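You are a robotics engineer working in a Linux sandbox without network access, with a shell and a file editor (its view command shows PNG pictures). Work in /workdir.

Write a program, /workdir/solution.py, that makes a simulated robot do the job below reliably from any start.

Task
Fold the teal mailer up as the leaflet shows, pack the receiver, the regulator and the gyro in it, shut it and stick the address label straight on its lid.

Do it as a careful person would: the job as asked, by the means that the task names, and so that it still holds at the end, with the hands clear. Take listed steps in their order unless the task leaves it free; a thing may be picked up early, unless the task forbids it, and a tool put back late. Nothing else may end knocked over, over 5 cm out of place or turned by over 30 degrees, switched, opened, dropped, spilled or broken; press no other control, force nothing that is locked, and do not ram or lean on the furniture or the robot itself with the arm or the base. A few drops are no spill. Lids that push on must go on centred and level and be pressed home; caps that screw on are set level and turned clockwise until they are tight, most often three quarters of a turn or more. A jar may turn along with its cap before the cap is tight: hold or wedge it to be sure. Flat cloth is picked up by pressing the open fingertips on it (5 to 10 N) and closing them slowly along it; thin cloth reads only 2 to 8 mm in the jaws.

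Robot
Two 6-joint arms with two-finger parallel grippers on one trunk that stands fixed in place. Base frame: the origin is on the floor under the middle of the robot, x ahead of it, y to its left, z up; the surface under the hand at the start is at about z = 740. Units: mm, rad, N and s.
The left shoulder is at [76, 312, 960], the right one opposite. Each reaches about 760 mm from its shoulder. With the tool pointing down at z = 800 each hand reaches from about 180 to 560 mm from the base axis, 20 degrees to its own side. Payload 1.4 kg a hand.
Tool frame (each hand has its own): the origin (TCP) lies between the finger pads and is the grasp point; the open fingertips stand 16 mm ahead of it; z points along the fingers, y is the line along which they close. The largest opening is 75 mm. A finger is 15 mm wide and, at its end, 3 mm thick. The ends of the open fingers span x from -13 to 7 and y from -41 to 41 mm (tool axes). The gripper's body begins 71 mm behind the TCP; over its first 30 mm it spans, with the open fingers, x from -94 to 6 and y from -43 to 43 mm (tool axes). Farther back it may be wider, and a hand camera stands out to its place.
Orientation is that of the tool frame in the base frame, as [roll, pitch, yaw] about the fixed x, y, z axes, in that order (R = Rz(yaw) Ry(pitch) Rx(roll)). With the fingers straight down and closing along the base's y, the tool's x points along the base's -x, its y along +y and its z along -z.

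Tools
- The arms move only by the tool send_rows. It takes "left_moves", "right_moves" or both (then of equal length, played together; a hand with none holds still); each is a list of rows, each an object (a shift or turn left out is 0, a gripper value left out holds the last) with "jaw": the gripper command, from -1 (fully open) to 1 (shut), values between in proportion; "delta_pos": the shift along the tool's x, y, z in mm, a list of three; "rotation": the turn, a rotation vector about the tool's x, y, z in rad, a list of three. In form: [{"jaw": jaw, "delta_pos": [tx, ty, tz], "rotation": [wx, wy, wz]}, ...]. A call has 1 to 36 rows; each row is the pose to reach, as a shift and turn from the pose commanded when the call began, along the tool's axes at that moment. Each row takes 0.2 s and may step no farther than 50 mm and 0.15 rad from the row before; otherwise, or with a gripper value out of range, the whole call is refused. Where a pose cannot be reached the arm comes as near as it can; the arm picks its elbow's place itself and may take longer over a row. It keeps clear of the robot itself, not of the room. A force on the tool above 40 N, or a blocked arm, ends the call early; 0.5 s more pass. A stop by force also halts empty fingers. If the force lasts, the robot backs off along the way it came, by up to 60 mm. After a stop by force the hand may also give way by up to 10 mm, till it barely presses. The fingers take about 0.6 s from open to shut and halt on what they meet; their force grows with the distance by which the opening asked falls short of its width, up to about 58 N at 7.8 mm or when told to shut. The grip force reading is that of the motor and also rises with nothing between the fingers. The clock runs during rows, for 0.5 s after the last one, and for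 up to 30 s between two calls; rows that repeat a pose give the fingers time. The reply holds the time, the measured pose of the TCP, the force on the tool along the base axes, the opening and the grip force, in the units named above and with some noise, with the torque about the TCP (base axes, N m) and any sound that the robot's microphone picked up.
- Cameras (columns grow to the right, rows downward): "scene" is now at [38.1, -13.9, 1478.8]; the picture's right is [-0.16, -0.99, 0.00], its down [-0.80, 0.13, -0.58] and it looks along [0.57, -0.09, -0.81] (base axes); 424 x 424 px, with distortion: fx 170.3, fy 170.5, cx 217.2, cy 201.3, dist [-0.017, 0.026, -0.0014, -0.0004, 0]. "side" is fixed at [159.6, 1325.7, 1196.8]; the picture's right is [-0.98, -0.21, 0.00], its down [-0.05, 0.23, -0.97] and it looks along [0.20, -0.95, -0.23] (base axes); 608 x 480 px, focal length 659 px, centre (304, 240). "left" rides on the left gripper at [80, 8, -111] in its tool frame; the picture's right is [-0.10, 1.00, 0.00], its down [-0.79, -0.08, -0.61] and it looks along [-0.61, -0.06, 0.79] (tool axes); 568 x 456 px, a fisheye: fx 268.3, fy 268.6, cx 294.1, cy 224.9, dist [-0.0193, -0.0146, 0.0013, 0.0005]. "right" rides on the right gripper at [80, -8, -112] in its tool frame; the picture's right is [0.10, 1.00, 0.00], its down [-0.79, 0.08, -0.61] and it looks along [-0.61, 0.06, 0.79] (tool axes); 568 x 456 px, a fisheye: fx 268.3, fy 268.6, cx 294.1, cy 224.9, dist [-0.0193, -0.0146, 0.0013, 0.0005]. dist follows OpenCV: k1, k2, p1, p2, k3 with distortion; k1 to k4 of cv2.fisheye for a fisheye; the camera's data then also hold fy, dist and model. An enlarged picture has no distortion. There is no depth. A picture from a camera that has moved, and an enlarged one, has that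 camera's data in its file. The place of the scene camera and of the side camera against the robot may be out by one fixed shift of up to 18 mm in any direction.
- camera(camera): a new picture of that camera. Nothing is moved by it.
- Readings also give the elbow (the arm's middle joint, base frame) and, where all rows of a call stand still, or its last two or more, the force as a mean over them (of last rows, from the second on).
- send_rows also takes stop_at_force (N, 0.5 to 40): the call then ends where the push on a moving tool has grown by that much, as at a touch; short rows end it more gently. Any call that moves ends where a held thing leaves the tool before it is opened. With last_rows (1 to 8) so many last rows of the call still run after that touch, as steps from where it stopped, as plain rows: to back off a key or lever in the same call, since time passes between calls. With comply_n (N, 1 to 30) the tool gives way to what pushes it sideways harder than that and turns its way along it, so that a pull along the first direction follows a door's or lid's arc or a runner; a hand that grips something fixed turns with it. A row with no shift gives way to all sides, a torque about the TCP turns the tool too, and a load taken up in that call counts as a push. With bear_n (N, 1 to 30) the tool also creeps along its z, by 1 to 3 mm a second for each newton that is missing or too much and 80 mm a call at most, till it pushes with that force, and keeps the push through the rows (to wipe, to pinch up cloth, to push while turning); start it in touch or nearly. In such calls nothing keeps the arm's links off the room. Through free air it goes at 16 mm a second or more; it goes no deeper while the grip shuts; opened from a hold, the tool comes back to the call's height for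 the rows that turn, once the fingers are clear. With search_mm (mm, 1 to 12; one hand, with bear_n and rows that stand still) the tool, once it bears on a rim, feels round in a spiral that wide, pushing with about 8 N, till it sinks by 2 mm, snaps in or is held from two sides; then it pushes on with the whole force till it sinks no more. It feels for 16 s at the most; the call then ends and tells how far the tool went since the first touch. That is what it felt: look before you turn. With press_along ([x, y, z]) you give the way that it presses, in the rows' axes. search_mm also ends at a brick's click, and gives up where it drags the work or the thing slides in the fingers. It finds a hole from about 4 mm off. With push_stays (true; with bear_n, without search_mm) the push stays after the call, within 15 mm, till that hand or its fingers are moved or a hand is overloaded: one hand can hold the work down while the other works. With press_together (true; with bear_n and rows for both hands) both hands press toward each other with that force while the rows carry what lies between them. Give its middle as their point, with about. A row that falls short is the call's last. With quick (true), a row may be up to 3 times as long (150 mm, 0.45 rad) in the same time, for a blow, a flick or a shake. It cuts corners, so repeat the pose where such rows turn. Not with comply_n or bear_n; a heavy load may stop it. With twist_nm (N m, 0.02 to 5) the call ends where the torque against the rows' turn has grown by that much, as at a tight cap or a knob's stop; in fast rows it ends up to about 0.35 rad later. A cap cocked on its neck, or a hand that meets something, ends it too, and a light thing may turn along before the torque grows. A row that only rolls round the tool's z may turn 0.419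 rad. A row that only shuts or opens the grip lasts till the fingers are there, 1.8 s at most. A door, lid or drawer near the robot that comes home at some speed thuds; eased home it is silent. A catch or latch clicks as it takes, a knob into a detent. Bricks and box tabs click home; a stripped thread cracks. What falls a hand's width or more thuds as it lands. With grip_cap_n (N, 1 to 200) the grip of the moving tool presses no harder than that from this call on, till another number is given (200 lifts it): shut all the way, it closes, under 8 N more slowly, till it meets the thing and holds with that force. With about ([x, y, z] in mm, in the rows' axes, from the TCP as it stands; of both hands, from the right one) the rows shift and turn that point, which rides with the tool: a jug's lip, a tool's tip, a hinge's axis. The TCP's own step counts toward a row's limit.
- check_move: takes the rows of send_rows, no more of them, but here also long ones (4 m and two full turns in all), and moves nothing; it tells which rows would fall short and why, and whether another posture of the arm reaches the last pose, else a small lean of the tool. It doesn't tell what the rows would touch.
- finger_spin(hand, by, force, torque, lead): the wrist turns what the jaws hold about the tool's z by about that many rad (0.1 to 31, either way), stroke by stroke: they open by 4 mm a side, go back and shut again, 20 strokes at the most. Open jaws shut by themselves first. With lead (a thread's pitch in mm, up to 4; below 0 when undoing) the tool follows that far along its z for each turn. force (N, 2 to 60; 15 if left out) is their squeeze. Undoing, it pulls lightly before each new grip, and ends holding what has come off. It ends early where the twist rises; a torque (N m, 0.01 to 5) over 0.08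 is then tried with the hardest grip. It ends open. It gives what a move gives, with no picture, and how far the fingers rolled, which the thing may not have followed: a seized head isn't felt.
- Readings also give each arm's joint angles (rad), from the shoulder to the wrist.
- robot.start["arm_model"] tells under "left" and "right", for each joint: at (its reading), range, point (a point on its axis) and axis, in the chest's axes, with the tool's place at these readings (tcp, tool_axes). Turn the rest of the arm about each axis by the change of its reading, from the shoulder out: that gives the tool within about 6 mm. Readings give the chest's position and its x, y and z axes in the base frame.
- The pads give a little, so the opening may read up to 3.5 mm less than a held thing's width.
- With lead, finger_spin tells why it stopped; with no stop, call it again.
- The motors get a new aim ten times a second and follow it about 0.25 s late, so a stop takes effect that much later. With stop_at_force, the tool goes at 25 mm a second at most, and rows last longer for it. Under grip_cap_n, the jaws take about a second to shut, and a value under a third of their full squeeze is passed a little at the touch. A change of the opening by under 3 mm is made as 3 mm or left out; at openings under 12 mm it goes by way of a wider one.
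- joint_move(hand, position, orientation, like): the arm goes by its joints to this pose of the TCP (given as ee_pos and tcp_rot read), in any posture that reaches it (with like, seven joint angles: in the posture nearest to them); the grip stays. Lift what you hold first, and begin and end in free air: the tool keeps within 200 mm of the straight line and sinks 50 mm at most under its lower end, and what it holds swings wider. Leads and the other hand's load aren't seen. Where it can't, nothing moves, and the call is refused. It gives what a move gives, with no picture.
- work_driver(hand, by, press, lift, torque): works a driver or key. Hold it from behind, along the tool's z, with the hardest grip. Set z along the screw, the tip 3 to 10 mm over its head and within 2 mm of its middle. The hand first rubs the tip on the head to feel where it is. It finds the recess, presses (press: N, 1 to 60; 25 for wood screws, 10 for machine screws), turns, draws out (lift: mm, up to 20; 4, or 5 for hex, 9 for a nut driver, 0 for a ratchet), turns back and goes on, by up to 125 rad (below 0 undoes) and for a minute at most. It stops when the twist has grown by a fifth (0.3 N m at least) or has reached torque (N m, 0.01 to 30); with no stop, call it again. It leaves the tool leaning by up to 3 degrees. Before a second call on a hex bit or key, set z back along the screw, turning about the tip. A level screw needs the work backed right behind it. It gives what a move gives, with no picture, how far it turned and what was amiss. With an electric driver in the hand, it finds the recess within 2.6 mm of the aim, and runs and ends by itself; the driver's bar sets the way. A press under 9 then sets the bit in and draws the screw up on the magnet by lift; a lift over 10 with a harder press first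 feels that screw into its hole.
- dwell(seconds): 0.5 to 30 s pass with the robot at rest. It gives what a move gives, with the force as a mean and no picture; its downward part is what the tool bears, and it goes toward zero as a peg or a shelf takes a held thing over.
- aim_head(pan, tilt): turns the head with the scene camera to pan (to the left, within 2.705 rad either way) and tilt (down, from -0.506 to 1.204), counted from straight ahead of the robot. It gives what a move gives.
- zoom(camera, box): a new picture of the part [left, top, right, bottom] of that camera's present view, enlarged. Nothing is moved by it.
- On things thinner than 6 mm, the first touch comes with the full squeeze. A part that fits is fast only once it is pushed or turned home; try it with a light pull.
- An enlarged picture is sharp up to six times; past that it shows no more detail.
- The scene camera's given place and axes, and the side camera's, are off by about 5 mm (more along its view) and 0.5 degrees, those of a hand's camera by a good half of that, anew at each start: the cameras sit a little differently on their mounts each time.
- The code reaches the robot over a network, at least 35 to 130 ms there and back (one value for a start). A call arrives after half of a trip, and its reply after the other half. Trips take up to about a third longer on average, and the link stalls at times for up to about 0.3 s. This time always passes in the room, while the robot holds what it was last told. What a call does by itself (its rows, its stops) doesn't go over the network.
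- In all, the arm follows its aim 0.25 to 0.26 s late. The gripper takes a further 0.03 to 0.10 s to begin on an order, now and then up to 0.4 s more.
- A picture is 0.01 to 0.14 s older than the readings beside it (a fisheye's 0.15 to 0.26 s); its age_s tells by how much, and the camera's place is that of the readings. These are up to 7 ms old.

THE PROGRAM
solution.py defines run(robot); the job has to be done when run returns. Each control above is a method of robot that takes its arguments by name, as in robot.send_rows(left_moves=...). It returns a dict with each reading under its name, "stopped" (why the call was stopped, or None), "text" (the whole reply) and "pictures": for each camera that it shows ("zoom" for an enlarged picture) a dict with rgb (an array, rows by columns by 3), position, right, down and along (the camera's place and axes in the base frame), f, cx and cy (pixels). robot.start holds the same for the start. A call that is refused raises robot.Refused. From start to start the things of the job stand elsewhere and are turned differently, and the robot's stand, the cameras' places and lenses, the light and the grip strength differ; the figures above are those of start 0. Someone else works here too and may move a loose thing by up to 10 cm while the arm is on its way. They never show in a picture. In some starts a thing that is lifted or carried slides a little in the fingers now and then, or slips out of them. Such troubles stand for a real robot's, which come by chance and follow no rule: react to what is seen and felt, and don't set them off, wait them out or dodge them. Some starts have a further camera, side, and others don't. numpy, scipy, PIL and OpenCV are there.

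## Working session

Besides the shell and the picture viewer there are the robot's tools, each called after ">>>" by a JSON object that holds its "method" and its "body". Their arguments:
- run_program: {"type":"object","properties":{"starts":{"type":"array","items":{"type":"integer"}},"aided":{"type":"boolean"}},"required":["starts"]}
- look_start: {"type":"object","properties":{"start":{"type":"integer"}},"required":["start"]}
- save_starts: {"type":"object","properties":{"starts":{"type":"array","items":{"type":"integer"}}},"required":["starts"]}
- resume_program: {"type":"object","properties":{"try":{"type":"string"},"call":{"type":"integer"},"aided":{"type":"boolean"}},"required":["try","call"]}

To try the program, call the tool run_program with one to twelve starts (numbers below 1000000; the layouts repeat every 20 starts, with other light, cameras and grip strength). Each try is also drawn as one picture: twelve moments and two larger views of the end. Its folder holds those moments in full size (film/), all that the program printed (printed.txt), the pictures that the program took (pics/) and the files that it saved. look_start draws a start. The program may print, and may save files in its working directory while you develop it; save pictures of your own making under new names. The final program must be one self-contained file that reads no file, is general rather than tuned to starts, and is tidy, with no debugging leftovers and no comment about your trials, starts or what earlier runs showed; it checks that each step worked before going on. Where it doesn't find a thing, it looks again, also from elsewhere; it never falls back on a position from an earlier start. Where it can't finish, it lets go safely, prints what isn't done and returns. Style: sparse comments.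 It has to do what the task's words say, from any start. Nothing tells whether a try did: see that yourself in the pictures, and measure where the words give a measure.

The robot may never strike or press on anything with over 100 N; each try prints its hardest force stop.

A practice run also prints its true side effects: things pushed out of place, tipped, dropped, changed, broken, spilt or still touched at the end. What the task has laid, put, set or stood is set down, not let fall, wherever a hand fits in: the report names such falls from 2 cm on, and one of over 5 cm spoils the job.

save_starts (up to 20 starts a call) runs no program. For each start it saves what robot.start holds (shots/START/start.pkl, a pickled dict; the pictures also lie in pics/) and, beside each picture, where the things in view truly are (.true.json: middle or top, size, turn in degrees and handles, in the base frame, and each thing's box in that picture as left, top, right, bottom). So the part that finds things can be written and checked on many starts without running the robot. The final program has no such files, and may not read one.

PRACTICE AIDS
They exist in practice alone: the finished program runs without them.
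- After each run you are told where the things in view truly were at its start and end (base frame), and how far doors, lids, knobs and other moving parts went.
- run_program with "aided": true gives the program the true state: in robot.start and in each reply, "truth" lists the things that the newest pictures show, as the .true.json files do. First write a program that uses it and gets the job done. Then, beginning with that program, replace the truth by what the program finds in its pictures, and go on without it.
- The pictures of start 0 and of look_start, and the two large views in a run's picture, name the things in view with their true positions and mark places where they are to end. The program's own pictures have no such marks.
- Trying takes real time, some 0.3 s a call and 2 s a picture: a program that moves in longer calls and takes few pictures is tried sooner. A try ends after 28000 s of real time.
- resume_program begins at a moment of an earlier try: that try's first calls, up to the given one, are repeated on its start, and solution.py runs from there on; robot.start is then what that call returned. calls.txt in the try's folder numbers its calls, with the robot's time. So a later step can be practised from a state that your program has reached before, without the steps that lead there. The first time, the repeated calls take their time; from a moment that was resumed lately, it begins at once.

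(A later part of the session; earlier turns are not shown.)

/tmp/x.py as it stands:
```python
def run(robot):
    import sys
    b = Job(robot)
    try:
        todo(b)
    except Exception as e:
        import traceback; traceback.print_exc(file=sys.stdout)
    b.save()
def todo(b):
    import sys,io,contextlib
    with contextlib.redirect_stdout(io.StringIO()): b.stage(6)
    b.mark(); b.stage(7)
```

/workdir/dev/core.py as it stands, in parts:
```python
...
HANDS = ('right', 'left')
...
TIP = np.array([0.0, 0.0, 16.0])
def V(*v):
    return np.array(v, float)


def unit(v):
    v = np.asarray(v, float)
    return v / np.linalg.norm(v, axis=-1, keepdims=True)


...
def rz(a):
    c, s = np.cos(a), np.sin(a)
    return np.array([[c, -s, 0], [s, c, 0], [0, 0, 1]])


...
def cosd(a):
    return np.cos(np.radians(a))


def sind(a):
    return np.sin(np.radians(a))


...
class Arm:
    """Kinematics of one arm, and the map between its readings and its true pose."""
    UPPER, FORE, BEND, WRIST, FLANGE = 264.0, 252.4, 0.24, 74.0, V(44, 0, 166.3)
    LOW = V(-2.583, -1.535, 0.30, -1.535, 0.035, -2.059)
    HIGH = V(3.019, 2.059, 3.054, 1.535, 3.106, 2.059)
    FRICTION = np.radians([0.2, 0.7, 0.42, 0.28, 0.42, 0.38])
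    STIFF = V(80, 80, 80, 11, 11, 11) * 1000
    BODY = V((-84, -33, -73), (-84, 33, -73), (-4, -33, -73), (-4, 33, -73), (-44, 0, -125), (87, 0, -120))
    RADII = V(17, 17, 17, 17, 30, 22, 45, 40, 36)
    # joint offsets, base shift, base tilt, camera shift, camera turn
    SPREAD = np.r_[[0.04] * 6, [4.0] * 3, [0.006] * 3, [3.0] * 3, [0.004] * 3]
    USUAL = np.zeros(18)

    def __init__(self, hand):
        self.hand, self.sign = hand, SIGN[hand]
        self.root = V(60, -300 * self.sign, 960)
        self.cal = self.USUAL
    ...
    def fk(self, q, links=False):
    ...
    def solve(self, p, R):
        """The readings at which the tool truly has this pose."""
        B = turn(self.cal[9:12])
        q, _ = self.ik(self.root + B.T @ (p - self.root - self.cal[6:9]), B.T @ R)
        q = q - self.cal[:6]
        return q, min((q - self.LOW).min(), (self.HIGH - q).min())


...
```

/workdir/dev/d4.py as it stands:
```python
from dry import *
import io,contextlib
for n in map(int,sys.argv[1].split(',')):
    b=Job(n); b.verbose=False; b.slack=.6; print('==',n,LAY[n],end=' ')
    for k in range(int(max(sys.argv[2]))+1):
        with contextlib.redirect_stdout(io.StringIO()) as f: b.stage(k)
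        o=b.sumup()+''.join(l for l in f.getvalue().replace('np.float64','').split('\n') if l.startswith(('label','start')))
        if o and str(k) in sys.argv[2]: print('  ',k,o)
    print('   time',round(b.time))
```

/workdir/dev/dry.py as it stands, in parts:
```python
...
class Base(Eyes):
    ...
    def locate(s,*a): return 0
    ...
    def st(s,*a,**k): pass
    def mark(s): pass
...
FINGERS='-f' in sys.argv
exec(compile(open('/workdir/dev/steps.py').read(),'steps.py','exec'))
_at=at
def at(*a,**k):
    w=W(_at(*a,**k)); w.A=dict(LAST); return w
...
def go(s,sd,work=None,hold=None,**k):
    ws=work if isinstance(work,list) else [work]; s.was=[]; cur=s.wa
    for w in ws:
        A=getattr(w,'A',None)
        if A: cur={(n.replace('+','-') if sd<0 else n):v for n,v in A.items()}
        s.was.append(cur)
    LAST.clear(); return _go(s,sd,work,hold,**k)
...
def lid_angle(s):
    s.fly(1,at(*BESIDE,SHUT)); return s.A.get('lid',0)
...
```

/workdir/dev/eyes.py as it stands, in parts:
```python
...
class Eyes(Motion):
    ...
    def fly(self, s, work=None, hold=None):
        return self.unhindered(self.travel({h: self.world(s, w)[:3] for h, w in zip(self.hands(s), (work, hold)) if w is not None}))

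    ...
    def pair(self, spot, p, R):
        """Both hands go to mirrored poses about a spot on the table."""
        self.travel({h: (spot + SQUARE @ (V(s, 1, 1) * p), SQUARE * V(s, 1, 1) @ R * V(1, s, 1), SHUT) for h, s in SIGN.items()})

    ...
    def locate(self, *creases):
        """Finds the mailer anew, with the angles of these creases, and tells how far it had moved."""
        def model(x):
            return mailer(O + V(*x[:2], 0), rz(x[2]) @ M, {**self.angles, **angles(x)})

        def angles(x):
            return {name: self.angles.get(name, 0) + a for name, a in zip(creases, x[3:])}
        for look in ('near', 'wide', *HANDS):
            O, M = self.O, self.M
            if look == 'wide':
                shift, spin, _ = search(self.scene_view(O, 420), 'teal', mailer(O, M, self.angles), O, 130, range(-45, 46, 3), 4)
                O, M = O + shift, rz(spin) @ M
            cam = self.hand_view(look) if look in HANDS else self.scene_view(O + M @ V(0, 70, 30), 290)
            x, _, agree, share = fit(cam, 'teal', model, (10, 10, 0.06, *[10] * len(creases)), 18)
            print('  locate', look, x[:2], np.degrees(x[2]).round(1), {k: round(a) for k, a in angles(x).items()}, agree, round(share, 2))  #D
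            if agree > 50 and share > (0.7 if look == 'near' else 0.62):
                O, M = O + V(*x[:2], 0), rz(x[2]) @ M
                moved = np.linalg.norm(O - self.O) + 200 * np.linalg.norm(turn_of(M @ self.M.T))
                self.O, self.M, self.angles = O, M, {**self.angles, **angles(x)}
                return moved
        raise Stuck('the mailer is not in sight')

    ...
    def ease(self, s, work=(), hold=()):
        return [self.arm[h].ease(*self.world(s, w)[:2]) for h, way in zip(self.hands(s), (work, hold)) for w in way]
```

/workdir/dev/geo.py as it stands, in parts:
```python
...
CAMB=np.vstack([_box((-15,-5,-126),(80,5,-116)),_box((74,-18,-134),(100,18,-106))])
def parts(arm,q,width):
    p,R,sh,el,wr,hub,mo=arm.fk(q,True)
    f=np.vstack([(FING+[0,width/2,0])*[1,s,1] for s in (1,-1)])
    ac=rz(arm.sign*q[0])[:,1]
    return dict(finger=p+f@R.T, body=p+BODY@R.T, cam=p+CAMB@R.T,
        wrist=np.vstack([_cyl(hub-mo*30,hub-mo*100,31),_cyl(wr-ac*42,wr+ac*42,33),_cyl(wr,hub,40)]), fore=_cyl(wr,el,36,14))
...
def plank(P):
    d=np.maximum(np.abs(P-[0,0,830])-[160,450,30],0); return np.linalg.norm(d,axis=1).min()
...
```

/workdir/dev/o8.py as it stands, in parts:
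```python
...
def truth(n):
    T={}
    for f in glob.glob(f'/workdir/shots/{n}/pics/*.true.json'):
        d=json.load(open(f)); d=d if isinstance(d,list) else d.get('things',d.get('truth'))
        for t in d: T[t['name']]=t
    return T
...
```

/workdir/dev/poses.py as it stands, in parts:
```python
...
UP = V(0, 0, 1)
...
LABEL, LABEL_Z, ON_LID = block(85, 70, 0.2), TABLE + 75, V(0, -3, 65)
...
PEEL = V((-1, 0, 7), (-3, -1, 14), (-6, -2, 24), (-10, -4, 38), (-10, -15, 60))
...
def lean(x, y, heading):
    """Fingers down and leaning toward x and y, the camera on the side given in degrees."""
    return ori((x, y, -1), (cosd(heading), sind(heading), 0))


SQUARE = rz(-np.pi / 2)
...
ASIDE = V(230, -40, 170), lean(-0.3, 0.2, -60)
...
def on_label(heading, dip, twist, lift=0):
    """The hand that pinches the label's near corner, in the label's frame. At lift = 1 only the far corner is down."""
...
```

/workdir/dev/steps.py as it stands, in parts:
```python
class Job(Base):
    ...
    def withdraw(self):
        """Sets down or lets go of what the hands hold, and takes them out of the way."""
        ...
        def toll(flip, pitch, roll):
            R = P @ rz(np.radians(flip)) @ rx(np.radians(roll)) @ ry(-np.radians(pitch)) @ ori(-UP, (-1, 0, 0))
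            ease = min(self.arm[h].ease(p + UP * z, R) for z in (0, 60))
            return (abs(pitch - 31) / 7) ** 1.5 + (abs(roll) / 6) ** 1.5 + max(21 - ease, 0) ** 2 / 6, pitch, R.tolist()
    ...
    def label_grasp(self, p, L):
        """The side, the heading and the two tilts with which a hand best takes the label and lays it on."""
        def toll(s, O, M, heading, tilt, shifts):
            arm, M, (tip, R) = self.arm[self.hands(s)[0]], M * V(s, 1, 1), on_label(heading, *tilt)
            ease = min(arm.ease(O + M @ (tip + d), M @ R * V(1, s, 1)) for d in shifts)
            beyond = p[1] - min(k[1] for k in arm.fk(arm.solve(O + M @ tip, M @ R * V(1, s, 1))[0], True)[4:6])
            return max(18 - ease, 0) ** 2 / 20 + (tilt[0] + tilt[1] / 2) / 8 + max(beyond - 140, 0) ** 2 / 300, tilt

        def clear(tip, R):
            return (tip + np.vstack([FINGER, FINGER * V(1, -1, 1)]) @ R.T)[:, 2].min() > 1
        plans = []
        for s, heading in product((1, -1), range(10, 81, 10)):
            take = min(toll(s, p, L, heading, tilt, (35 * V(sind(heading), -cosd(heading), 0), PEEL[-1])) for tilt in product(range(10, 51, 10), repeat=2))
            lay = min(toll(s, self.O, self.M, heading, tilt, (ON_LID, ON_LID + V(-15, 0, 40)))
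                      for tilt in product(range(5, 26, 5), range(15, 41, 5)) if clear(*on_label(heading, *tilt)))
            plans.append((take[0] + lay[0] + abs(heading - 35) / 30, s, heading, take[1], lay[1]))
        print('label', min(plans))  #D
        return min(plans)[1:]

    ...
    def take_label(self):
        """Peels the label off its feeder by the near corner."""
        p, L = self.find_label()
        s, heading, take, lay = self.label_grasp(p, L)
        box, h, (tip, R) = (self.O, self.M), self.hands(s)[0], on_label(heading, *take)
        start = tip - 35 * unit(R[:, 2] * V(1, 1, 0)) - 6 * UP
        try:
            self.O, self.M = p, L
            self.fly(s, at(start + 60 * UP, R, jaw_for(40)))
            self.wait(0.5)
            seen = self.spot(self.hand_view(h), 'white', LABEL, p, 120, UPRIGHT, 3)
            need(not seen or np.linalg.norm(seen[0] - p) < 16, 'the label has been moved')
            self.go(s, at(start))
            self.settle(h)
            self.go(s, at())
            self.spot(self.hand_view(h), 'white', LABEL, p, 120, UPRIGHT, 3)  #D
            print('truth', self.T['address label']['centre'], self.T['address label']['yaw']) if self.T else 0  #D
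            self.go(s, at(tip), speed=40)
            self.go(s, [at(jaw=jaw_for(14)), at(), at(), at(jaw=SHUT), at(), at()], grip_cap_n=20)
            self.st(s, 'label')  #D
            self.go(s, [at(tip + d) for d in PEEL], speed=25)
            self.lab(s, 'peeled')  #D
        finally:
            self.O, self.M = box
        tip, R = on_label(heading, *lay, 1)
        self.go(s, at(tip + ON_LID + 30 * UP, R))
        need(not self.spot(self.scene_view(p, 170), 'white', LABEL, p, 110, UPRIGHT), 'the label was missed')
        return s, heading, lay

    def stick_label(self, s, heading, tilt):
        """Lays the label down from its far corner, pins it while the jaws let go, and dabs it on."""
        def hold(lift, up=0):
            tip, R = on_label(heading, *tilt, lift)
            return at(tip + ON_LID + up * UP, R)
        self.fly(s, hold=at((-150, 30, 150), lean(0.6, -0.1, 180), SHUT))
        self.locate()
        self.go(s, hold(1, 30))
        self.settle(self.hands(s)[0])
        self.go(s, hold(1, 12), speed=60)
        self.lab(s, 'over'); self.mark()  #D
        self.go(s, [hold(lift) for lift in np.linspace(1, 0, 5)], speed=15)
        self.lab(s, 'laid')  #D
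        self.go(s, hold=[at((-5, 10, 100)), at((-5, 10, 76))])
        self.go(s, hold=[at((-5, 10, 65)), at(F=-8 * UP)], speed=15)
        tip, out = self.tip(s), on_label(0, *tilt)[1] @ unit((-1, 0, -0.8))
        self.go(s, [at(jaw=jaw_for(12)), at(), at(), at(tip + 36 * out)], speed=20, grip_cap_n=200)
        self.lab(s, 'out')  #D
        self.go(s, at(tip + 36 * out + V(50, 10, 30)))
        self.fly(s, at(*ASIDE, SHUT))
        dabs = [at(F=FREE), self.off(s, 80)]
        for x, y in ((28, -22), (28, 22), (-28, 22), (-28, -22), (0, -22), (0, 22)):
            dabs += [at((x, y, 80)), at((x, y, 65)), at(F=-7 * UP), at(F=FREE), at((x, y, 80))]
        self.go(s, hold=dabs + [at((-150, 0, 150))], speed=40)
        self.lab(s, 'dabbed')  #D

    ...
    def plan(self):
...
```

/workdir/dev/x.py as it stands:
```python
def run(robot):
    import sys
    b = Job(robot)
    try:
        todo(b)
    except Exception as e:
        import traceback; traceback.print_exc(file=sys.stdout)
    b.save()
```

```bash
cd /workdir && python3 - <<'E'
s=open('dev/steps.py').read()
def rep(a,b,n=1):
    global s
    assert s.count(a)==n,(a,s.count(a)); s=s.replace(a,b)
rep("""            take = min(toll(s, p, L, heading, tilt, (35 * V(sind(heading), -cosd(heading), 0), PEEL[-1])) for tilt in product(range(10, 51, 10), repeat=2))
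            lay = min(toll(s, self.O, self.M, heading, tilt, (ON_LID, ON_LID + V(-15, 0, 40)))""",
"""            way = 35 * V(sind(heading), -cosd(heading), -0.17), PEEL[0], PEEL[-1]
            take = min(toll(s, p, L, heading, tilt, way) for tilt in product(range(10, 51, 10), repeat=2))
            lay = min(toll(s, self.O, self.M, heading, tilt, ON_LID + V((0, 0, 0), (-20, 0, 45), (27, -14, 18)))""")
rep("abs(heading - 35) / 30","abs(heading - 40) / 30")
rep("self.go(s, at(tip + ON_LID + 30 * UP, R))","self.fly(s, at(tip + ON_LID + 40 * UP, R))")
rep("unit((-1, 0, -0.8))","unit((-1, 0, -0.45))")
rep("V(50, 10, 30)","V(50, 20, 35)")
open('dev/steps.py','w').write(s)
E
sed -i 's/b.stage(k)$/b.stage(k)/' dev/d4.py; cat d4; ./d4 9 2>&1 | cut -c1-260
```

```text
#!/bin/bash
cd /workdir; (python3 dev/d4.py 0,1,2,3,4,5,6,7,8,9 $1 > /tmp/o1 & python3 dev/d4.py 10,11,12,13,14,15,16,17,18,19 $1 > /tmp/o2; wait; cat /tmp/o1 /tmp/o2) 2>&1 | grep -v '^   time' | cut -c1-260
== 0 (334, -87, -80)    9 l obst feeder=7finger@take_label:681label ((4.869521710822924), -1, 50, (10, 10), (5, 30))
== 1 (237, 4, -77)    9 l plank=7@take_label:675 l obst feeder=2finger@take_label:680label ((6.272553557848392), -1, 70, (10, 30), (5, 20))
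== 2 (294, -36, -70)    9 l plank=7@take_label:675 l obst feeder=2finger@take_label:680label ((6.2725535578483385), -1, 70, (10, 30), (5, 20))
== 3 (259, 39, -109)    9 l plank=13@take_label:683 l obst feeder=0finger@take_label:681label (4.75, -1, 70, (10, 10), (5, 20))
== 4 (258, -112, -104)    9 r obst feeder=11finger@take_label:680 r plank=15@stick_label:708label ((7.435715124632723), 1, 60, (10, 50), (5, 25))
== 5 (399, -82, -75)    9 r obst feeder=7finger@take_label:688 r m=10j3@stick_label:710label ((8.10232038298642), 1, 10, (20, 10), (15, 30))
== 6 (279, -43, -100)    9 label ((9.013246229824022), 1, 50, (20, 50), (5, 30))
== 7 (263, -44, -102)    9 l plank=7@take_label:675 l obst feeder=2finger@take_label:680label ((6.272553557848365), -1, 70, (10, 30), (5, 20))
== 8 (263, 9, -109)    9 l obst feeder=0finger@take_label:681label (4.75, -1, 70, (10, 10), (5, 20))
== 9 (394, 142, -101)    9 l obst feeder=0finger@take_label:681label (4.4375, -1, 70, (10, 10), (5, 15))
== 10 (356, -23, -76)    9 r plank=18@take_label:675 r obst feeder=2finger@take_label:680label ((5.847881798778078), 1, 70, (10, 30), (5, 15))
== 11 (333, 47, -114)    9 l plank=7@take_label:675 l obst feeder=2finger@take_label:680label ((5.930466417446333), -1, 70, (10, 30), (5, 15))
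== 12 (411, -11, -71)    9 l obst feeder=0finger@take_label:681label ((4.94628943655653), -1, 70, (10, 10), (5, 15))
== 13 (349, -32, -84)    9 l obst feeder=3finger@take_label:681label (4.729166666666667, -1, 60, (10, 10), (5, 25))
== 14 (374, -110, -62)    9 r obst feeder=11finger@take_label:680label (7.229166666666667, 1, 60, (10, 50), (5, 25))
== 15 (257, -3, -98)    9 l plank=7@take_label:675 l obst feeder=2finger@take_label:680label ((6.272553557848392), -1, 70, (10, 30), (5, 20))
== 16 (277, -100, -113)    9 r plank=0@take_label:680 r obst feeder=6finger@take_label:680label ((6.458552674830643), 1, 60, (10, 30), (5, 25))
== 17 (348, -40, -73)    9 r obst feeder=10finger@take_label:680label ((7.1716185516661755), 1, 50, (10, 40), (5, 30))
== 18 (311, -14, -72)    9 l plank=7@take_label:675 l obst feeder=2finger@take_label:680label ((6.020425753943893), -1, 70, (10, 30), (5, 15))
== 19 (281, 49, -76)    9 l plank=7@take_label:675 l obst feeder=2finger@take_label:680label ((6.272553557848418), -1, 70, (10, 30), (5, 20))
```

```bash
cd /workdir && cat > /tmp/t.py <<'E'
import sys; sys.path.insert(0,'/workdir/dev')
from dry import *
b=Job(4)
def show(n,s,h,tilt,d):
    l=truth(n)['address label']; O=V(*l['centre']); M=rz(np.radians(l['yaw']))*V(s,1,1); A=b.arm[HANDS[::s][0]]
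    tip,R=on_label(h,*tilt); p=O+M@(tip+d); R=M@R*V(1,s,1); q,_=A.solve(p-R@TIP,R); P=parts(A,q,40)
    print(n,O,l['yaw'],h,tilt,d,'ease',round(A.ease(p,R)),{n:round(plank(v)) for n,v in P.items() if plank(v)<50},np.degrees(np.minimum(q-A.LOW,A.HIGH-q)).round(), 'cam',P['cam'].mean(0).round(), 'hub', A.fk(q,True)[5].round())
for d in (V(0,0,0),V(30,-17,-6),V(30,-17,54)):
    show(16,1,60,(10,30),d); show(1,-1,70,(10,30),d); show(3,-1,70,(10,10),d)
print(CAMB.min(0),CAMB.max(0))
for n in range(20): l=truth(n)['address label']; print(n,l['centre'][:2],l['yaw'],end=' | ')
E
python3 /tmp/t.py; grep -n CAMB dev/geo.py | head -3
```

```text
16 [ 306. -448.  815.] -115.0 60 (10, 30) [0. 0. 0.] ease 12 {'cam': 2} [78. 88. 52. 45. 30. 91.] cam [ 139. -473.  889.] hub [ 164. -578.  925.]
1 [ 278. -338.  815.] -98.0 70 (10, 30) [0. 0. 0.] ease 22 {'cam': 13} [107.  65.  72.  67.  80.  35.] cam [ 171. -211.  897.] hub [ 262. -147.  924.]
3 [ 272. -309.  815.] -116.0 70 (10, 10) [0. 0. 0.] ease 19 {'cam': 17} [117.  55.  76.  38.  50.  32.] cam [ 219. -135.  857.] hub [327. -99. 857.]
16 [ 306. -448.  815.] -115.0 60 (10, 30) [ 30. -17.  -6.] ease 15 {'cam': 8} [72. 83. 58. 35. 32. 81.] cam [ 111. -493.  883.] hub [ 135. -598.  919.]
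1 [ 278. -338.  815.] -98.0 70 (10, 30) [ 30. -17.  -6.] ease 16 {'cam': 7} [107.  70.  74.  60.  80.  35.] cam [ 158. -179.  891.] hub [ 249. -115.  918.]
3 [ 272. -309.  815.] -116.0 70 (10, 10) [ 30. -17.  -6.] ease 17 {'cam': 15} [119.  57.  73.  32.  47.  33.] cam [ 217. -101.  851.] hub [325. -64. 851.]
16 [ 306. -448.  815.] -115.0 60 (10, 30) [ 30. -17.  54.] ease 23 {} [72. 92. 61. 23. 32. 81.] cam [ 111. -493.  943.] hub [ 135. -598.  979.]
1 [ 278. -338.  815.] -98.0 70 (10, 30) [ 30. -17.  54.] ease 35 {} [107.  78.  75.  70.  80.  35.] cam [ 158. -179.  951.] hub [ 249. -115.  978.]
3 [ 272. -309.  815.] -116.0 70 (10, 10) [ 30. -17.  54.] ease 33 {'cam': 38} [119.  68.  70.  40.  47.  33.] cam [ 217. -101.  911.] hub [325. -64. 911.]
[ -15.  -18. -134.] [ 100.   18. -106.]
0 [354.0, -434.0] -109.0 | 1 [278.0, -338.0] -98.0 | 2 [249.0, -356.0] -93.0 | 3 [272.0, -309.0] -116.0 | 4 [328.0, -466.0] -94.0 | 5 [391.0, -485.0] -70.0 | 6 [318.0, -404.0] -58.0 | 7 [251.0, -363.0] -91.0 | 8 [327.0, -410.0] -106.0 | 9 [433.0, -299.0] -89.0 | 10 [371.0, -451.0] -122.0 | 11 [359.0, -356.0] -70.0 | 12 [442.0, -373.0] -59.0 | 13 [341.0, -354.0] -115.0 | 14 [410.0, -433.0] -81.0 | 15 [252.0, -333.0] -98.0 | 16 [306.0, -448.0] -115.0 | 17 [351.0, -458.0] -88.0 | 18 [358.0, -368.0] -70.0 | 19 [305.0, -338.0] -80.0 | 21:CAMB=np.vstack([_box((-15,-5,-126),(80,5,-116)),_box((74,-18,-134),(100,18,-106))])
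26:    return dict(finger=p+f@R.T, body=p+BODY@R.T, cam=p+CAMB@R.T,
```

```bash
cd /workdir && sed -i 's/RADII = V(17, 17, 17, 17, 30, 22, 45, 40, 36)/RADII = V(17, 17, 17, 17, 30, 29, 45, 40, 36)/' dev/core.py && ./d4 123456789 2>&1 | cut -c1-200 | sed -E 's/np.float64//g' > /tmp/d4.txt; grep -v '^   [2-8] ' /tmp/d4.txt | cut -c1-200; echo; grep '^   [2-8] ' /tmp/d4.txt | sed -E 's/=-?[0-9]+/=N/g' | sort | uniq -c | sort -rn | head -20
```

```text
== 0 (334, -87, -80)    1 cgap=23@pry:58 r plank=17@break_front:143start ((0.0), -1, [334.0, -87.0, 740.0], 0)
   9 l obst feeder=7finger@take_label:681label ((4.869521710822924), -1, 50, (10, 10), (5, 30))
== 1 (237, 4, -77)    1 r plank=16@break_front:143start ((0.0), -1, [237.0, 4.0, 740.0], 0)
   9 l plank=15@take_label:675 l obst feeder=0finger@take_label:680label ((6.432897785422486), -1, 80, (10, 30), (5, 20))
== 2 (294, -36, -70)    1 r plank=16@break_front:143start ((0.0), -1, [294.0, -36.0, 740.0], 0)
   9 l plank=14@take_label:677 l obst feeder=0finger@take_label:680label ((6.494624878324685), -1, 80, (10, 30), (5, 20))
== 3 (259, 39, -109)    1 l plank=16@break_front:143start ((0.0), 1, [259.0, 39.0, 740.0], 0)
   9 l obst feeder=0finger@take_label:680label (5.083333333333333, -1, 80, (10, 10), (5, 20))
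== 4 (258, -112, -104)    1 l plank=16@break_front:143 r m=-2j6@break_front:149start ((0.08554902785994585), 1, [258.0, -112.0, 740.0], 0)
   9 r obst feeder=11finger@take_label:680 r plank=15@stick_label:708label ((7.435715124632723), 1, 60, (10, 50), (5, 25))
== 5 (399, -82, -75)    1 cgap=22@pry:58 r plank=17@break_front:143start ((5.5), -1, [369.0, -82.0, 740.0], 0)
   9 r obst feeder=7finger@take_label:688 r m=10j3@stick_label:710label ((8.10232038298642), 1, 10, (20, 10), (15, 30))
== 6 (279, -43, -100)    1 r plank=17@break_front:143start ((0.0), -1, [279.0, -43.0, 740.0], 0)
   9 label ((9.013246229824022), 1, 50, (20, 50), (5, 30))
== 7 (263, -44, -102)    1 r plank=11@lift_lid:134start ((0.0), -1, [263.0, -44.0, 740.0], 0)
   9 l plank=14@take_label:675 l obst feeder=0finger@take_label:680label ((6.4946248783247045), -1, 80, (10, 30), (5, 20))
== 8 (263, 9, -109)    1 l plank=15@break_front:143start ((0.0), 1, [263.0, 9.0, 740.0], 0)
   9 l obst feeder=0finger@take_label:681label (4.75, -1, 70, (10, 10), (5, 20))
== 9 (394, 142, -101)    1 r plank=16@break_front:143start ((7.0), -1, [334.0, 142.0, 740.0], 0)
   9 l obst feeder=0finger@take_label:681label (4.4375, -1, 70, (10, 10), (5, 15))
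== 10 (356, -23, -76)    1 r plank=16@break_front:143start ((5.5), -1, [326.0, -23.0, 740.0], 0)
   9 r plank=18@take_label:675 r obst feeder=2finger@take_label:680label ((5.847881798778078), 1, 70, (10, 30), (5, 15))
== 11 (333, 47, -114)    1 l plank=16@break_front:143start ((0.0), 1, [333.0, 47.0, 740.0], 0)
   9 l plank=17@take_label:675 l obst feeder=0finger@take_label:680label (6.333333333333333, -1, 80, (10, 30), (5, 20))
== 12 (411, -11, -71)    1 r plank=16@break_front:143start ((6.121320343559643), -1, [381.0, -41.0, 740.0], 0)
   9 l obst feeder=0finger@take_label:681label ((4.94628943655653), -1, 70, (10, 10), (5, 15))
== 13 (349, -32, -84)    1 r plank=16@break_front:143start ((0.0), -1, [349.0, -32.0, 740.0], 0)
   9 l obst feeder=3finger@take_label:681label (4.729166666666667, -1, 60, (10, 10), (5, 25))
== 14 (374, -110, -62)    1 cgap=20@pry:58start ((0.0), -1, [374.0, -110.0, 740.0], 0)
   9 r obst feeder=11finger@take_label:680label (7.229166666666667, 1, 60, (10, 50), (5, 25))
== 15 (257, -3, -98)    1 r plank=16@break_front:143start ((0.0), -1, [257.0, -3.0, 740.0], 0)
   9 l plank=14@take_label:675 l obst feeder=0finger@take_label:680label ((6.4946248783247045), -1, 80, (10, 30), (5, 20))
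== 16 (277, -100, -113)    1 l plank=15@break_front:143 r m=8j6@break_front:149start ((0.5463245246638538), 1, [277.0, -100.0, 740.0], 0)
   9 r obst feeder=7finger@take_label:680label ((6.4768738715688166), 1, 70, (10, 40), (5, 15))
== 17 (348, -40, -73)    1 l plank=16@break_front:143 r m=2j6@break_front:149start ((6.121320343559643), 1, [318.0, -70.0, 740.0], 0)
   9 r obst feeder=10finger@take_label:680label ((7.1716185516661755), 1, 50, (10, 40), (5, 30))
== 18 (311, -14, -72)    1 r plank=16@break_front:143start ((0.0), -1, [311.0, -14.0, 740.0], 0)
   9 l plank=17@take_label:675 l obst feeder=0finger@take_label:680label (6.333333333333333, -1, 80, (10, 30), (5, 20))
== 19 (281, 49, -76)    1 l plank=16@break_front:143start ((1.0893572889168335), 1, [281.0, 49.0, 740.0], 0)
   9 l plank=14@take_label:675 l obst feeder=0finger@take_label:680label ((6.494624878324685), -1, 80, (10, 30), (5, 20))

     13    8 r m=Nj4@shut_lid:569 r elbow=N@shut_lid:570
     10    7 l m=Nj4@fold_tuck:520 l body:wing-=N@flatten_tuck:536 l body:tuck=N@flatten_tuck:536 l body:lid=N@flatten_tuck:536
      9    7 l m=Nj4@fold_tuck:520 l body:lid=N@flatten_tuck:536 l body:wing-=N@flatten_tuck:536 l body:tuck=N@flatten_tuck:536
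      7    8 r m=Nj4@shut_lid:569
      4    6 r obst feeder=Ncam@squeeze_wing:499
      4    4 r plank=N@seat:332
      4    3 l plank=N@seat:332
      2    4 r obst feeder=Nbody@raise_side:299
      1    7 l m=Nj6@squeeze_wing:499 l body:lid=N@flatten_tuck:536 l body:wing-=N@flatten_tuck:536 l body:tuck=N@flatten_tuck:536
      1    5 l elbow=N@pick:414
      1    5 l cam:wing-=N@put:438
```

```bash
cd /workdir && cat > dev/x1.py <<'E'
def todo(b):
    import sys
    sys.stdout=open('out.txt','w',buffering=1)
    b.angles.update({'wing+':98,'wing-':98,'tuck':65,'lid':0})
    b.withdraw(); b.locate()
    for name,step in b.plan()[8:]: step(); b.mark()
E
./mk "dev/x.py dev/x1.py" 91 275 4
```

```text
(no output)
```

>>> {"method": "resume_program", "body": {"try": "091_start4", "call": 275, "aided": true}}

```text
start 4: the program ran to its end; ended at 672 s after 44 calls; force stops 0; side effects: none; picture: runs/100_start4/film.png
truly, at the start (base frame, mm): teal mailer middle [258.0, -112.0, 741.0], turned -104.0 degrees; receiver middle [343.0, 270.0, 752.0], turned -10.0 degrees; teal mailer inside top [262.0, -113.0, 743.0], turned -104.0 degrees; regulator middle [335.0, 195.0, 753.0], turned -3.0 degrees; gyro middle [351.0, 345.0, 752.0], turned -1.0 degrees; address label middle [328.0, -466.0, 815.0], turned -94.0 degrees; teal mailer back wall middle [343.0, -134.0, 741.0], turned to -0.0 degrees (shut 90.0, open 0.0); teal mailer left inner wall middle [306.0, 76.0, 741.0], turned to 0.0 degrees (shut 90.0, open 0.0); teal mailer left wall top middle [297.0, 43.0, 741.0], turned to 0.0 degrees (shut 90.0, open 0.0); teal mailer left back ear middle [370.0, -22.0, 741.0], turned to 0.0 degrees (shut 90.0, open 0.0); teal mailer left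 outer wall middle [289.0, 9.0, 741.0], turned to -0.0 degrees (shut 90.0, open 0.0); teal mailer lid middle [427.0, -155.0, 741.0], turned to -0.0 degrees (shut 90.0, open 0.0); teal mailer right back ear middle [314.0, -245.0, 741.0], turned to 0.0 degrees (shut 90.0, open 0.0); spares tray middle [343.0, 270.0, 746.0], turned -7.0 degrees; teal mailer front wall middle [173.0, -91.0, 741.0], turned to 0.0 degrees (shut 90.0, open 0.0); teal mailer right outer wall middle [227.0, -234.0, 741.0], turned to -0.0 degrees (shut 90.0, open 0.0)
truly, at the end (base frame, mm): teal mailer middle [382.0, -1.0, 741.0], turned -91.0 degrees; receiver middle [378.0, -1.0, 751.0], turned 0.0 degrees; teal mailer inside top [386.0, -1.0, 743.0], turned -91.0 degrees; regulator middle [375.0, 49.0, 752.0], turned 0.0 degrees; gyro middle [370.0, -49.0, 751.0], turned -2.0 degrees; address label middle [328.0, -466.0, 815.0], turned -94.0 degrees; teal mailer left outer wall middle [383.0, 93.0, 773.0], turned to 89.6 degrees (shut 90.0, open 0.0); teal mailer left inner wall middle [383.0, 86.0, 773.0], turned to 87.3 degrees (shut 90.0, open 0.0); teal mailer left wall top middle [383.0, 90.0, 804.0], turned to 92.0 degrees (shut 90.0, open 0.0); teal mailer left front ear middle [351.0, 90.0, 772.0], turned to 89.5 degrees (shut 90.0, open 0.0); teal mailer left lid wing middle [418.0, 78.0, 860.0], turned to 97.7 degrees (shut 90.0, open 0.0); teal mailer back wall middle [439.0, -1.0, 773.0], turned to 89.2 degrees (shut 90.0, open 0.0); teal mailer right wall top middle [381.0, -91.0, 804.0], turned to 92.0 degrees (shut 90.0, open 0.0); teal mailer right lid wing middle [416.0, -80.0, 860.0], turned to 98.1 degrees (shut 90.0, open 0.0); teal mailer right outer wall middle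 [381.0, -94.0, 773.0], turned to 89.6 degrees (shut 90.0, open 0.0); teal mailer right inner wall middle [381.0, -87.0, 773.0], turned to 87.3 degrees (shut 90.0, open 0.0)
truly, parts that move: teal mailer back wall turns from 90 (shut) to 0 (open) degrees: -0 at the start, -0 to 89.2 on the way, 89.2 at the end; teal mailer left inner wall turns from 90 (shut) to 0 (open) degrees: 0 at the start, 0 to 87.3 on the way, 87.3 at the end; teal mailer left wall top turns from 90 (shut) to 0 (open) degrees: 0 at the start, 0 to 92 on the way, 92 at the end; teal mailer left back ear turns from 90 (shut) to 0 (open) degrees: 0 at the start, 0 to 0 on the way, 0 at the end; teal mailer left outer wall turns from 90 (shut) to 0 (open) degrees: -0 at the start, -0 to 89.6 on the way, 89.6 at the end; teal mailer lid turns from 90 (shut) to 0 (open) degrees: -0 at the start, -0.3 to -0 on the way, -0.3 at the end; teal mailer right back ear turns from 90 (shut) to 0 (open) degrees: 0 at the start, 0 to 0 on the way, 0 at the end; teal mailer front wall turns from 90 (shut) to 0 (open) degrees: 0 at the start, 0 to 89 on the way, 89 at the end
```

```bash
cd /workdir && ./o 100; ls runs/100*/pics | grep png | tr '\n' ' '
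```

```text
  locate near [-0.8 -0.3] 0.0 {} 227 0.93
  lid [[13, 0], [17, 15], [16, 30], [10, 45], [7, 60], [7, 75], [11, 90]]
  locate near [0.6 0.2] -0.1 {} 152 0.61
  locate wide [-5.8 -0.1] 0.2 {} 185 0.68
RETRY the mailer has been moved
  locate near [-0.1 -0.1] -0.1 {'tuck': 64, 'lid': 15} 187 0.7
  lid [[0, 0], [0, 15], [0, 30], [0, 45], [0, 64], [2, 74], [0, 90]]
  locate near [ 3.3 -0.1] 0.0 {} 138 0.55
  locate wide [-5.   0.5] 0.5 {} 135 0.66
RETRY the mailer has been moved
  locate near [ 0. -0.] 0.1 {'tuck': 65, 'lid': 74} 124 0.66
  locate wide [ 0.2 -0.1] 0.1 {'tuck': 65, 'lid': 74} 126 0.64
  lid [[0, 0], [0, 15], [0, 30], [0, 45], [0, 61], [0, 75], [0, 90]]
  locate near [-0. -0.] 0.0 {} 125 0.65
  locate wide [-0.1  0.1] 0.0 {} 126 0.66
[318] beside  r 199,-14,70 d 1,-1,0 F 1,-2,1 l -86,4,63 d 1,1,1 F 0,-1,0 w10 box 1,-80,1 -1
[319] holds  r 199,-14,70 d 1,-1,0 F 0,-1,-1 l -109,-24,0 d 24,29,59 F -1,-1,9 w10 box 1,-80,1 -1
Traceback (most recent call last):
  File "solution.py", line 1526, in run
    todo(b)
    ~~~~^^^
  File "solution.py", line 1535, in todo
    for name,step in b.plan()[8:]: step(); b.mark()
                                   ~~~~^^
  File "solution.py", line 1520, in <lambda>
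    ('shutting the lid', lambda: self.retry(self.close_lid)),
                                 ~~~~~~~~~~^^^^^^^^^^^^^^^^
  File "solution.py", line 798, in retry
    step()
    ~~~~^^
  File "solution.py", line 1413, in close_lid
    self.hold_side(1)
    ~~~~~~~~~~~~~~^^^
  File "solution.py", line 1339, in hold_side
    need(z > 50, 'the side wall was missed')
    ~~~~^^^^^^^^^^^^^^^^^^^^^^^^^^^^^^^^^^^^
  File "solution.py", line 561, in need
    raise Stuck(trouble)
<run_path>.Stuck: the side wall was missed
MARK 319
326_zoom.png 330_zoom.png 333_right.png 335_zoom.png 336_zoom.png 337_zoom.png 344_zoom.png 347_right.png 349_zoom.png 350_zoom.png 351_zoom.png 359_zoom.png 360_zoom.png 361_zoom.png 364_right.png 366_zoom.png 367_zoom.png 368_zoom.png 
```

```bash
cd /workdir && ./mont 100 3 500 330 333 335 347 364 368 | tail -1
```

```text
(1500, 1000) 6
```

View /workdir/pics/a.png

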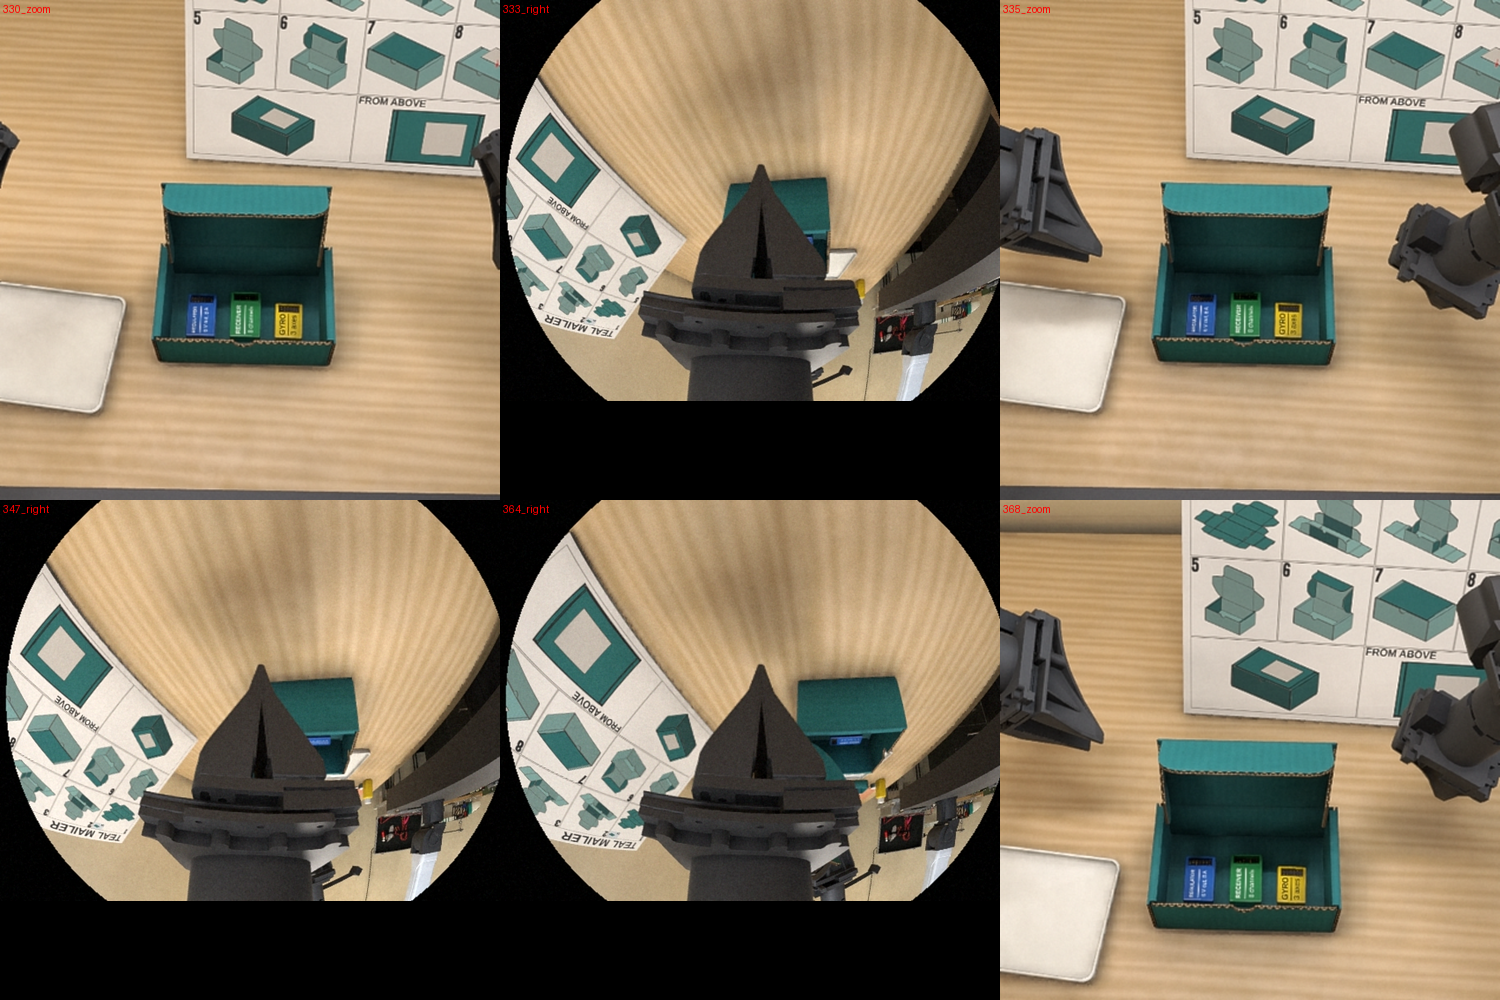

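```bash
cd /workdir && cat runs/08[3-9]_*/out.txt runs/09*/out.txt | grep '  locate' | awk '{print $NF}' | sort -n | head -12 | tr '\n' ' '
cat > /tmp/t.py <<'E'
import sys; sys.path.insert(0,'/workdir/dev')
from dry import *
b=Job(4)
for O in ((370,-15),(400,0),(385,60),(400,60)):
  b.O,b.M=V(*O,740),SQUARE
  print([round(b.ease(1,[at(p,lean(*l))])[0]) for p,l in (((190,-20,130),(-1.3,0.2,-160)),((190,-20,130),(-1.3,0.3,-120)),((190,0,110),(-1.0,0.2,-150)),((180,20,100),(-1.5,0.3,-90)),((200,-10,110),(-0.7,0.2,-150)))])
E
python3 /tmp/t.py
sed -i "s/share > (0.7 if look == 'near' else 0.62)/share > 0.72/" dev/eyes.py
cat > dev/x1.py <<'E'
def todo(b):
    import sys
    global BESIDE
    sys.stdout=open('out.txt','w',buffering=1)
    b.angles.update({'wing+':98,'wing-':98})
    b.pair(b.O,*ASIDE)
    for p,l in (((190,-20,130),(-1.3,0.3,-120)),((190,0,110),(-1.0,0.2,-150)),((200,-10,110),(-0.7,0.2,-150))):
        BESIDE=V(*p),lean(*l)
        print(b.lid_angle()); b.st(1)
E
./mk "dev/x.py dev/x1.py" 91 275 4; tail -3 runs/090_start4/out.txt | cut -c1-200; ls runs/090_start4/*.pkl runs/092_start4/*.pkl runs/093_start4/*.pkl; tail -4 runs/093_start4/out.txt | cut -c1-200;  tail -4 runs/092_start4/out.txt | cut -c1-200
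```

```text
0.0 0.0 0.14 0.22 0.24 0.39 0.77 0.77 0.78 0.82 0.82 0.84 [36, 35, 42, 31, 50]
[35, 35, 43, 32, 53]
[36, 38, 44, 34, 50]
[36, 37, 44, 34, 54]
  locate False [-1.9 -4.8] -3.4 {'lid': 102} 209 0.96
[302] located  r 228,-23,169 d 0,-1,1 F 1,1,-1 box 1,1,1 -0 Rt=92 Rw=97 Lt=93 Lw=98 Ro=90 Ri=88 Lo=90 Li=87 L=68
MARK 302
runs/090_start4/log.pkl
runs/090_start4/state255.pkl
runs/090_start4/state284.pkl
runs/090_start4/state302.pkl
runs/092_start4/log.pkl
runs/092_start4/state293.pkl
runs/093_start4/log.pkl
runs/093_start4/state305.pkl
[303]  ! stopped in row 7 (right hand): the held thing left the tool; the commanded pose is now the measured one
[303] D  r 2,-14,134 d 0,0,0 F 0,0,0 w58 box 8,-13,2 -8 T=107 Lt=92 Lo=90 Lw=98 Li=87 L=19 Rw=98 Rt=92 F=90 B=91
[305] back  r 0,-13,153 d 0,7,3 F 1,-3,0 w75 box 8,-12,1 -8 T=64 Lt=92 Lo=90 Li=87 Lw=98 L=17 Rw=98 F=90 B=90 Rt=92
MARK 305
  locate True [ 8.2 19.6] -0.8 {'lid': 89} 34 0.14
[291] located  r 234,-40,167 d -3,2,3 F 0,1,-3 w54 box 202,-114,75 -58 t34 L=10 T=81 Rw=98 Lw=98 Rt=91 B=90 Lt=93 Ri=88 F=90 Ro=90
[293] later  r 235,-39,168 d -4,1,2 F 0,1,-2 w53 box 203,-112,76 -58 t34 L=10 T=81 Rw=98 Lw=97 Rt=91 B=90 Lt=93 Ri=88 F=90 Ro=90
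MARK 293
```

>>> {"method": "resume_program", "body": {"try": "091_start4", "call": 275, "aided": true}}

```text
start 4: the program ran to its end; ended at 637 s after 10 calls; force stops 0; side effects: none; picture: runs/101_start4/film.png
truly, at the start (base frame, mm): teal mailer middle [258.0, -112.0, 741.0], turned -104.0 degrees; receiver middle [343.0, 270.0, 752.0], turned -10.0 degrees; teal mailer inside top [262.0, -113.0, 743.0], turned -104.0 degrees; regulator middle [335.0, 195.0, 753.0], turned -3.0 degrees; gyro middle [351.0, 345.0, 752.0], turned -1.0 degrees; address label middle [328.0, -466.0, 815.0], turned -94.0 degrees; teal mailer back wall middle [343.0, -134.0, 741.0], turned to -0.0 degrees (shut 90.0, open 0.0); teal mailer left inner wall middle [306.0, 76.0, 741.0], turned to 0.0 degrees (shut 90.0, open 0.0); teal mailer left wall top middle [297.0, 43.0, 741.0], turned to 0.0 degrees (shut 90.0, open 0.0); teal mailer left back ear middle [370.0, -22.0, 741.0], turned to 0.0 degrees (shut 90.0, open 0.0); teal mailer left outer wall middle [289.0, 9.0, 741.0], turned to -0.0 degrees (shut 90.0, open 0.0); teal mailer lid middle [427.0, -155.0, 741.0], turned to -0.0 degrees (shut 90.0, open 0.0); teal mailer right back ear middle [314.0, -245.0, 741.0], turned to 0.0 degrees (shut 90.0, open 0.0); spares tray middle [343.0, 270.0, 746.0], turned -7.0 degrees; teal mailer front wall middle [173.0, -91.0, 741.0], turned to 0.0 degrees (shut 90.0, open 0.0); teal mailer right outer wall middle [227.0, -234.0, 741.0], turned to -0.0 degrees (shut 90.0, open 0.0)
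truly, at the end (base frame, mm): teal mailer middle [382.0, -1.0, 741.0], turned -91.0 degrees; receiver middle [378.0, -1.0, 751.0], turned 0.0 degrees; teal mailer inside top [386.0, -1.0, 743.0], turned -91.0 degrees; regulator middle [375.0, 49.0, 752.0], turned 0.0 degrees; gyro middle [370.0, -49.0, 751.0], turned -2.0 degrees; address label middle [328.0, -466.0, 815.0], turned -94.0 degrees; teal mailer right wall top middle [381.0, -91.0, 804.0], turned to 92.0 degrees (shut 90.0, open 0.0); teal mailer right lid wing middle [416.0, -80.0, 860.0], turned to 98.1 degrees (shut 90.0, open 0.0); teal mailer right outer wall middle [381.0, -94.0, 773.0], turned to 89.6 degrees (shut 90.0, open 0.0); teal mailer right inner wall middle [381.0, -87.0, 773.0], turned to 87.3 degrees (shut 90.0, open 0.0); teal mailer left lid wing middle [418.0, 78.0, 860.0], turned to 97.7 degrees (shut 90.0, open 0.0); spares tray middle [346.0, 267.0, 746.0], turned -7.0 degrees; teal mailer left wall top middle [383.0, 90.0, 804.0], turned to 92.0 degrees (shut 90.0, open 0.0); teal mailer left front ear middle [351.0, 90.0, 772.0], turned to 89.5 degrees (shut 90.0, open 0.0); teal mailer left outer wall middle [383.0, 93.0, 773.0], turned to 89.6 degrees (shut 90.0, open 0.0); teal mailer left inner wall middle [383.0, 86.0, 773.0], turned to 87.3 degrees (shut 90.0, open 0.0)
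truly, parts that move: teal mailer back wall turns from 90 (shut) to 0 (open) degrees: -0 at the start, -0 to -0 on the way, -0 at the end; teal mailer left inner wall turns from 90 (shut) to 0 (open) degrees: 0 at the start, 0 to 87.3 on the way, 87.3 at the end; teal mailer left wall top turns from 90 (shut) to 0 (open) degrees: 0 at the start, 0 to 92 on the way, 92 at the end; teal mailer left back ear turns from 90 (shut) to 0 (open) degrees: 0 at the start, 0 to 0 on the way, 0 at the end; teal mailer left outer wall turns from 90 (shut) to 0 (open) degrees: -0 at the start, -0 to 89.6 on the way, 89.6 at the end; teal mailer lid turns from 90 (shut) to 0 (open) degrees: -0 at the start, -0.3 to -0 on the way, -0.3 at the end; teal mailer right back ear turns from 90 (shut) to 0 (open) degrees: 0 at the start, 0 to 0 on the way, 0 at the end; teal mailer front wall turns from 90 (shut) to 0 (open) degrees: 0 at the start, 0 to 0 on the way, 0 at the end
```

```bash
cd /workdir && ./o 101; ./mont 101 3 500 | tail -1; ./mk "dev/x.py dev/x1.py" 94 293 4
```

```text
  lid [[151, 1], [151, 1], [10, 21], [10, 41], [10, 56], [6, 88], [24, 90]]
1.4972821322434342
[279]   r 190,-20,128 d 0,0,2 F -1,-1,0 box 1,1,1 -1 T=65
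  lid [[57, 1], [54, 1], [5, 26], [3, 45], [9, 85], [9, 85], [8, 90]]
1.4190528638467708
[282]   r 190,0,109 d 0,0,1 F 0,-1,-1 box 1,1,1 -1 T=65
  lid [[130, 2], [130, 2], [133, 2], [4, 45], [8, 81], [7, 83], [8, 90]]
2.2188742768957894
[285]   r 200,-10,110 d 0,0,0 F 1,1,-1 box 1,1,1 -1
MARK 285
(1500, 1000) 4
```

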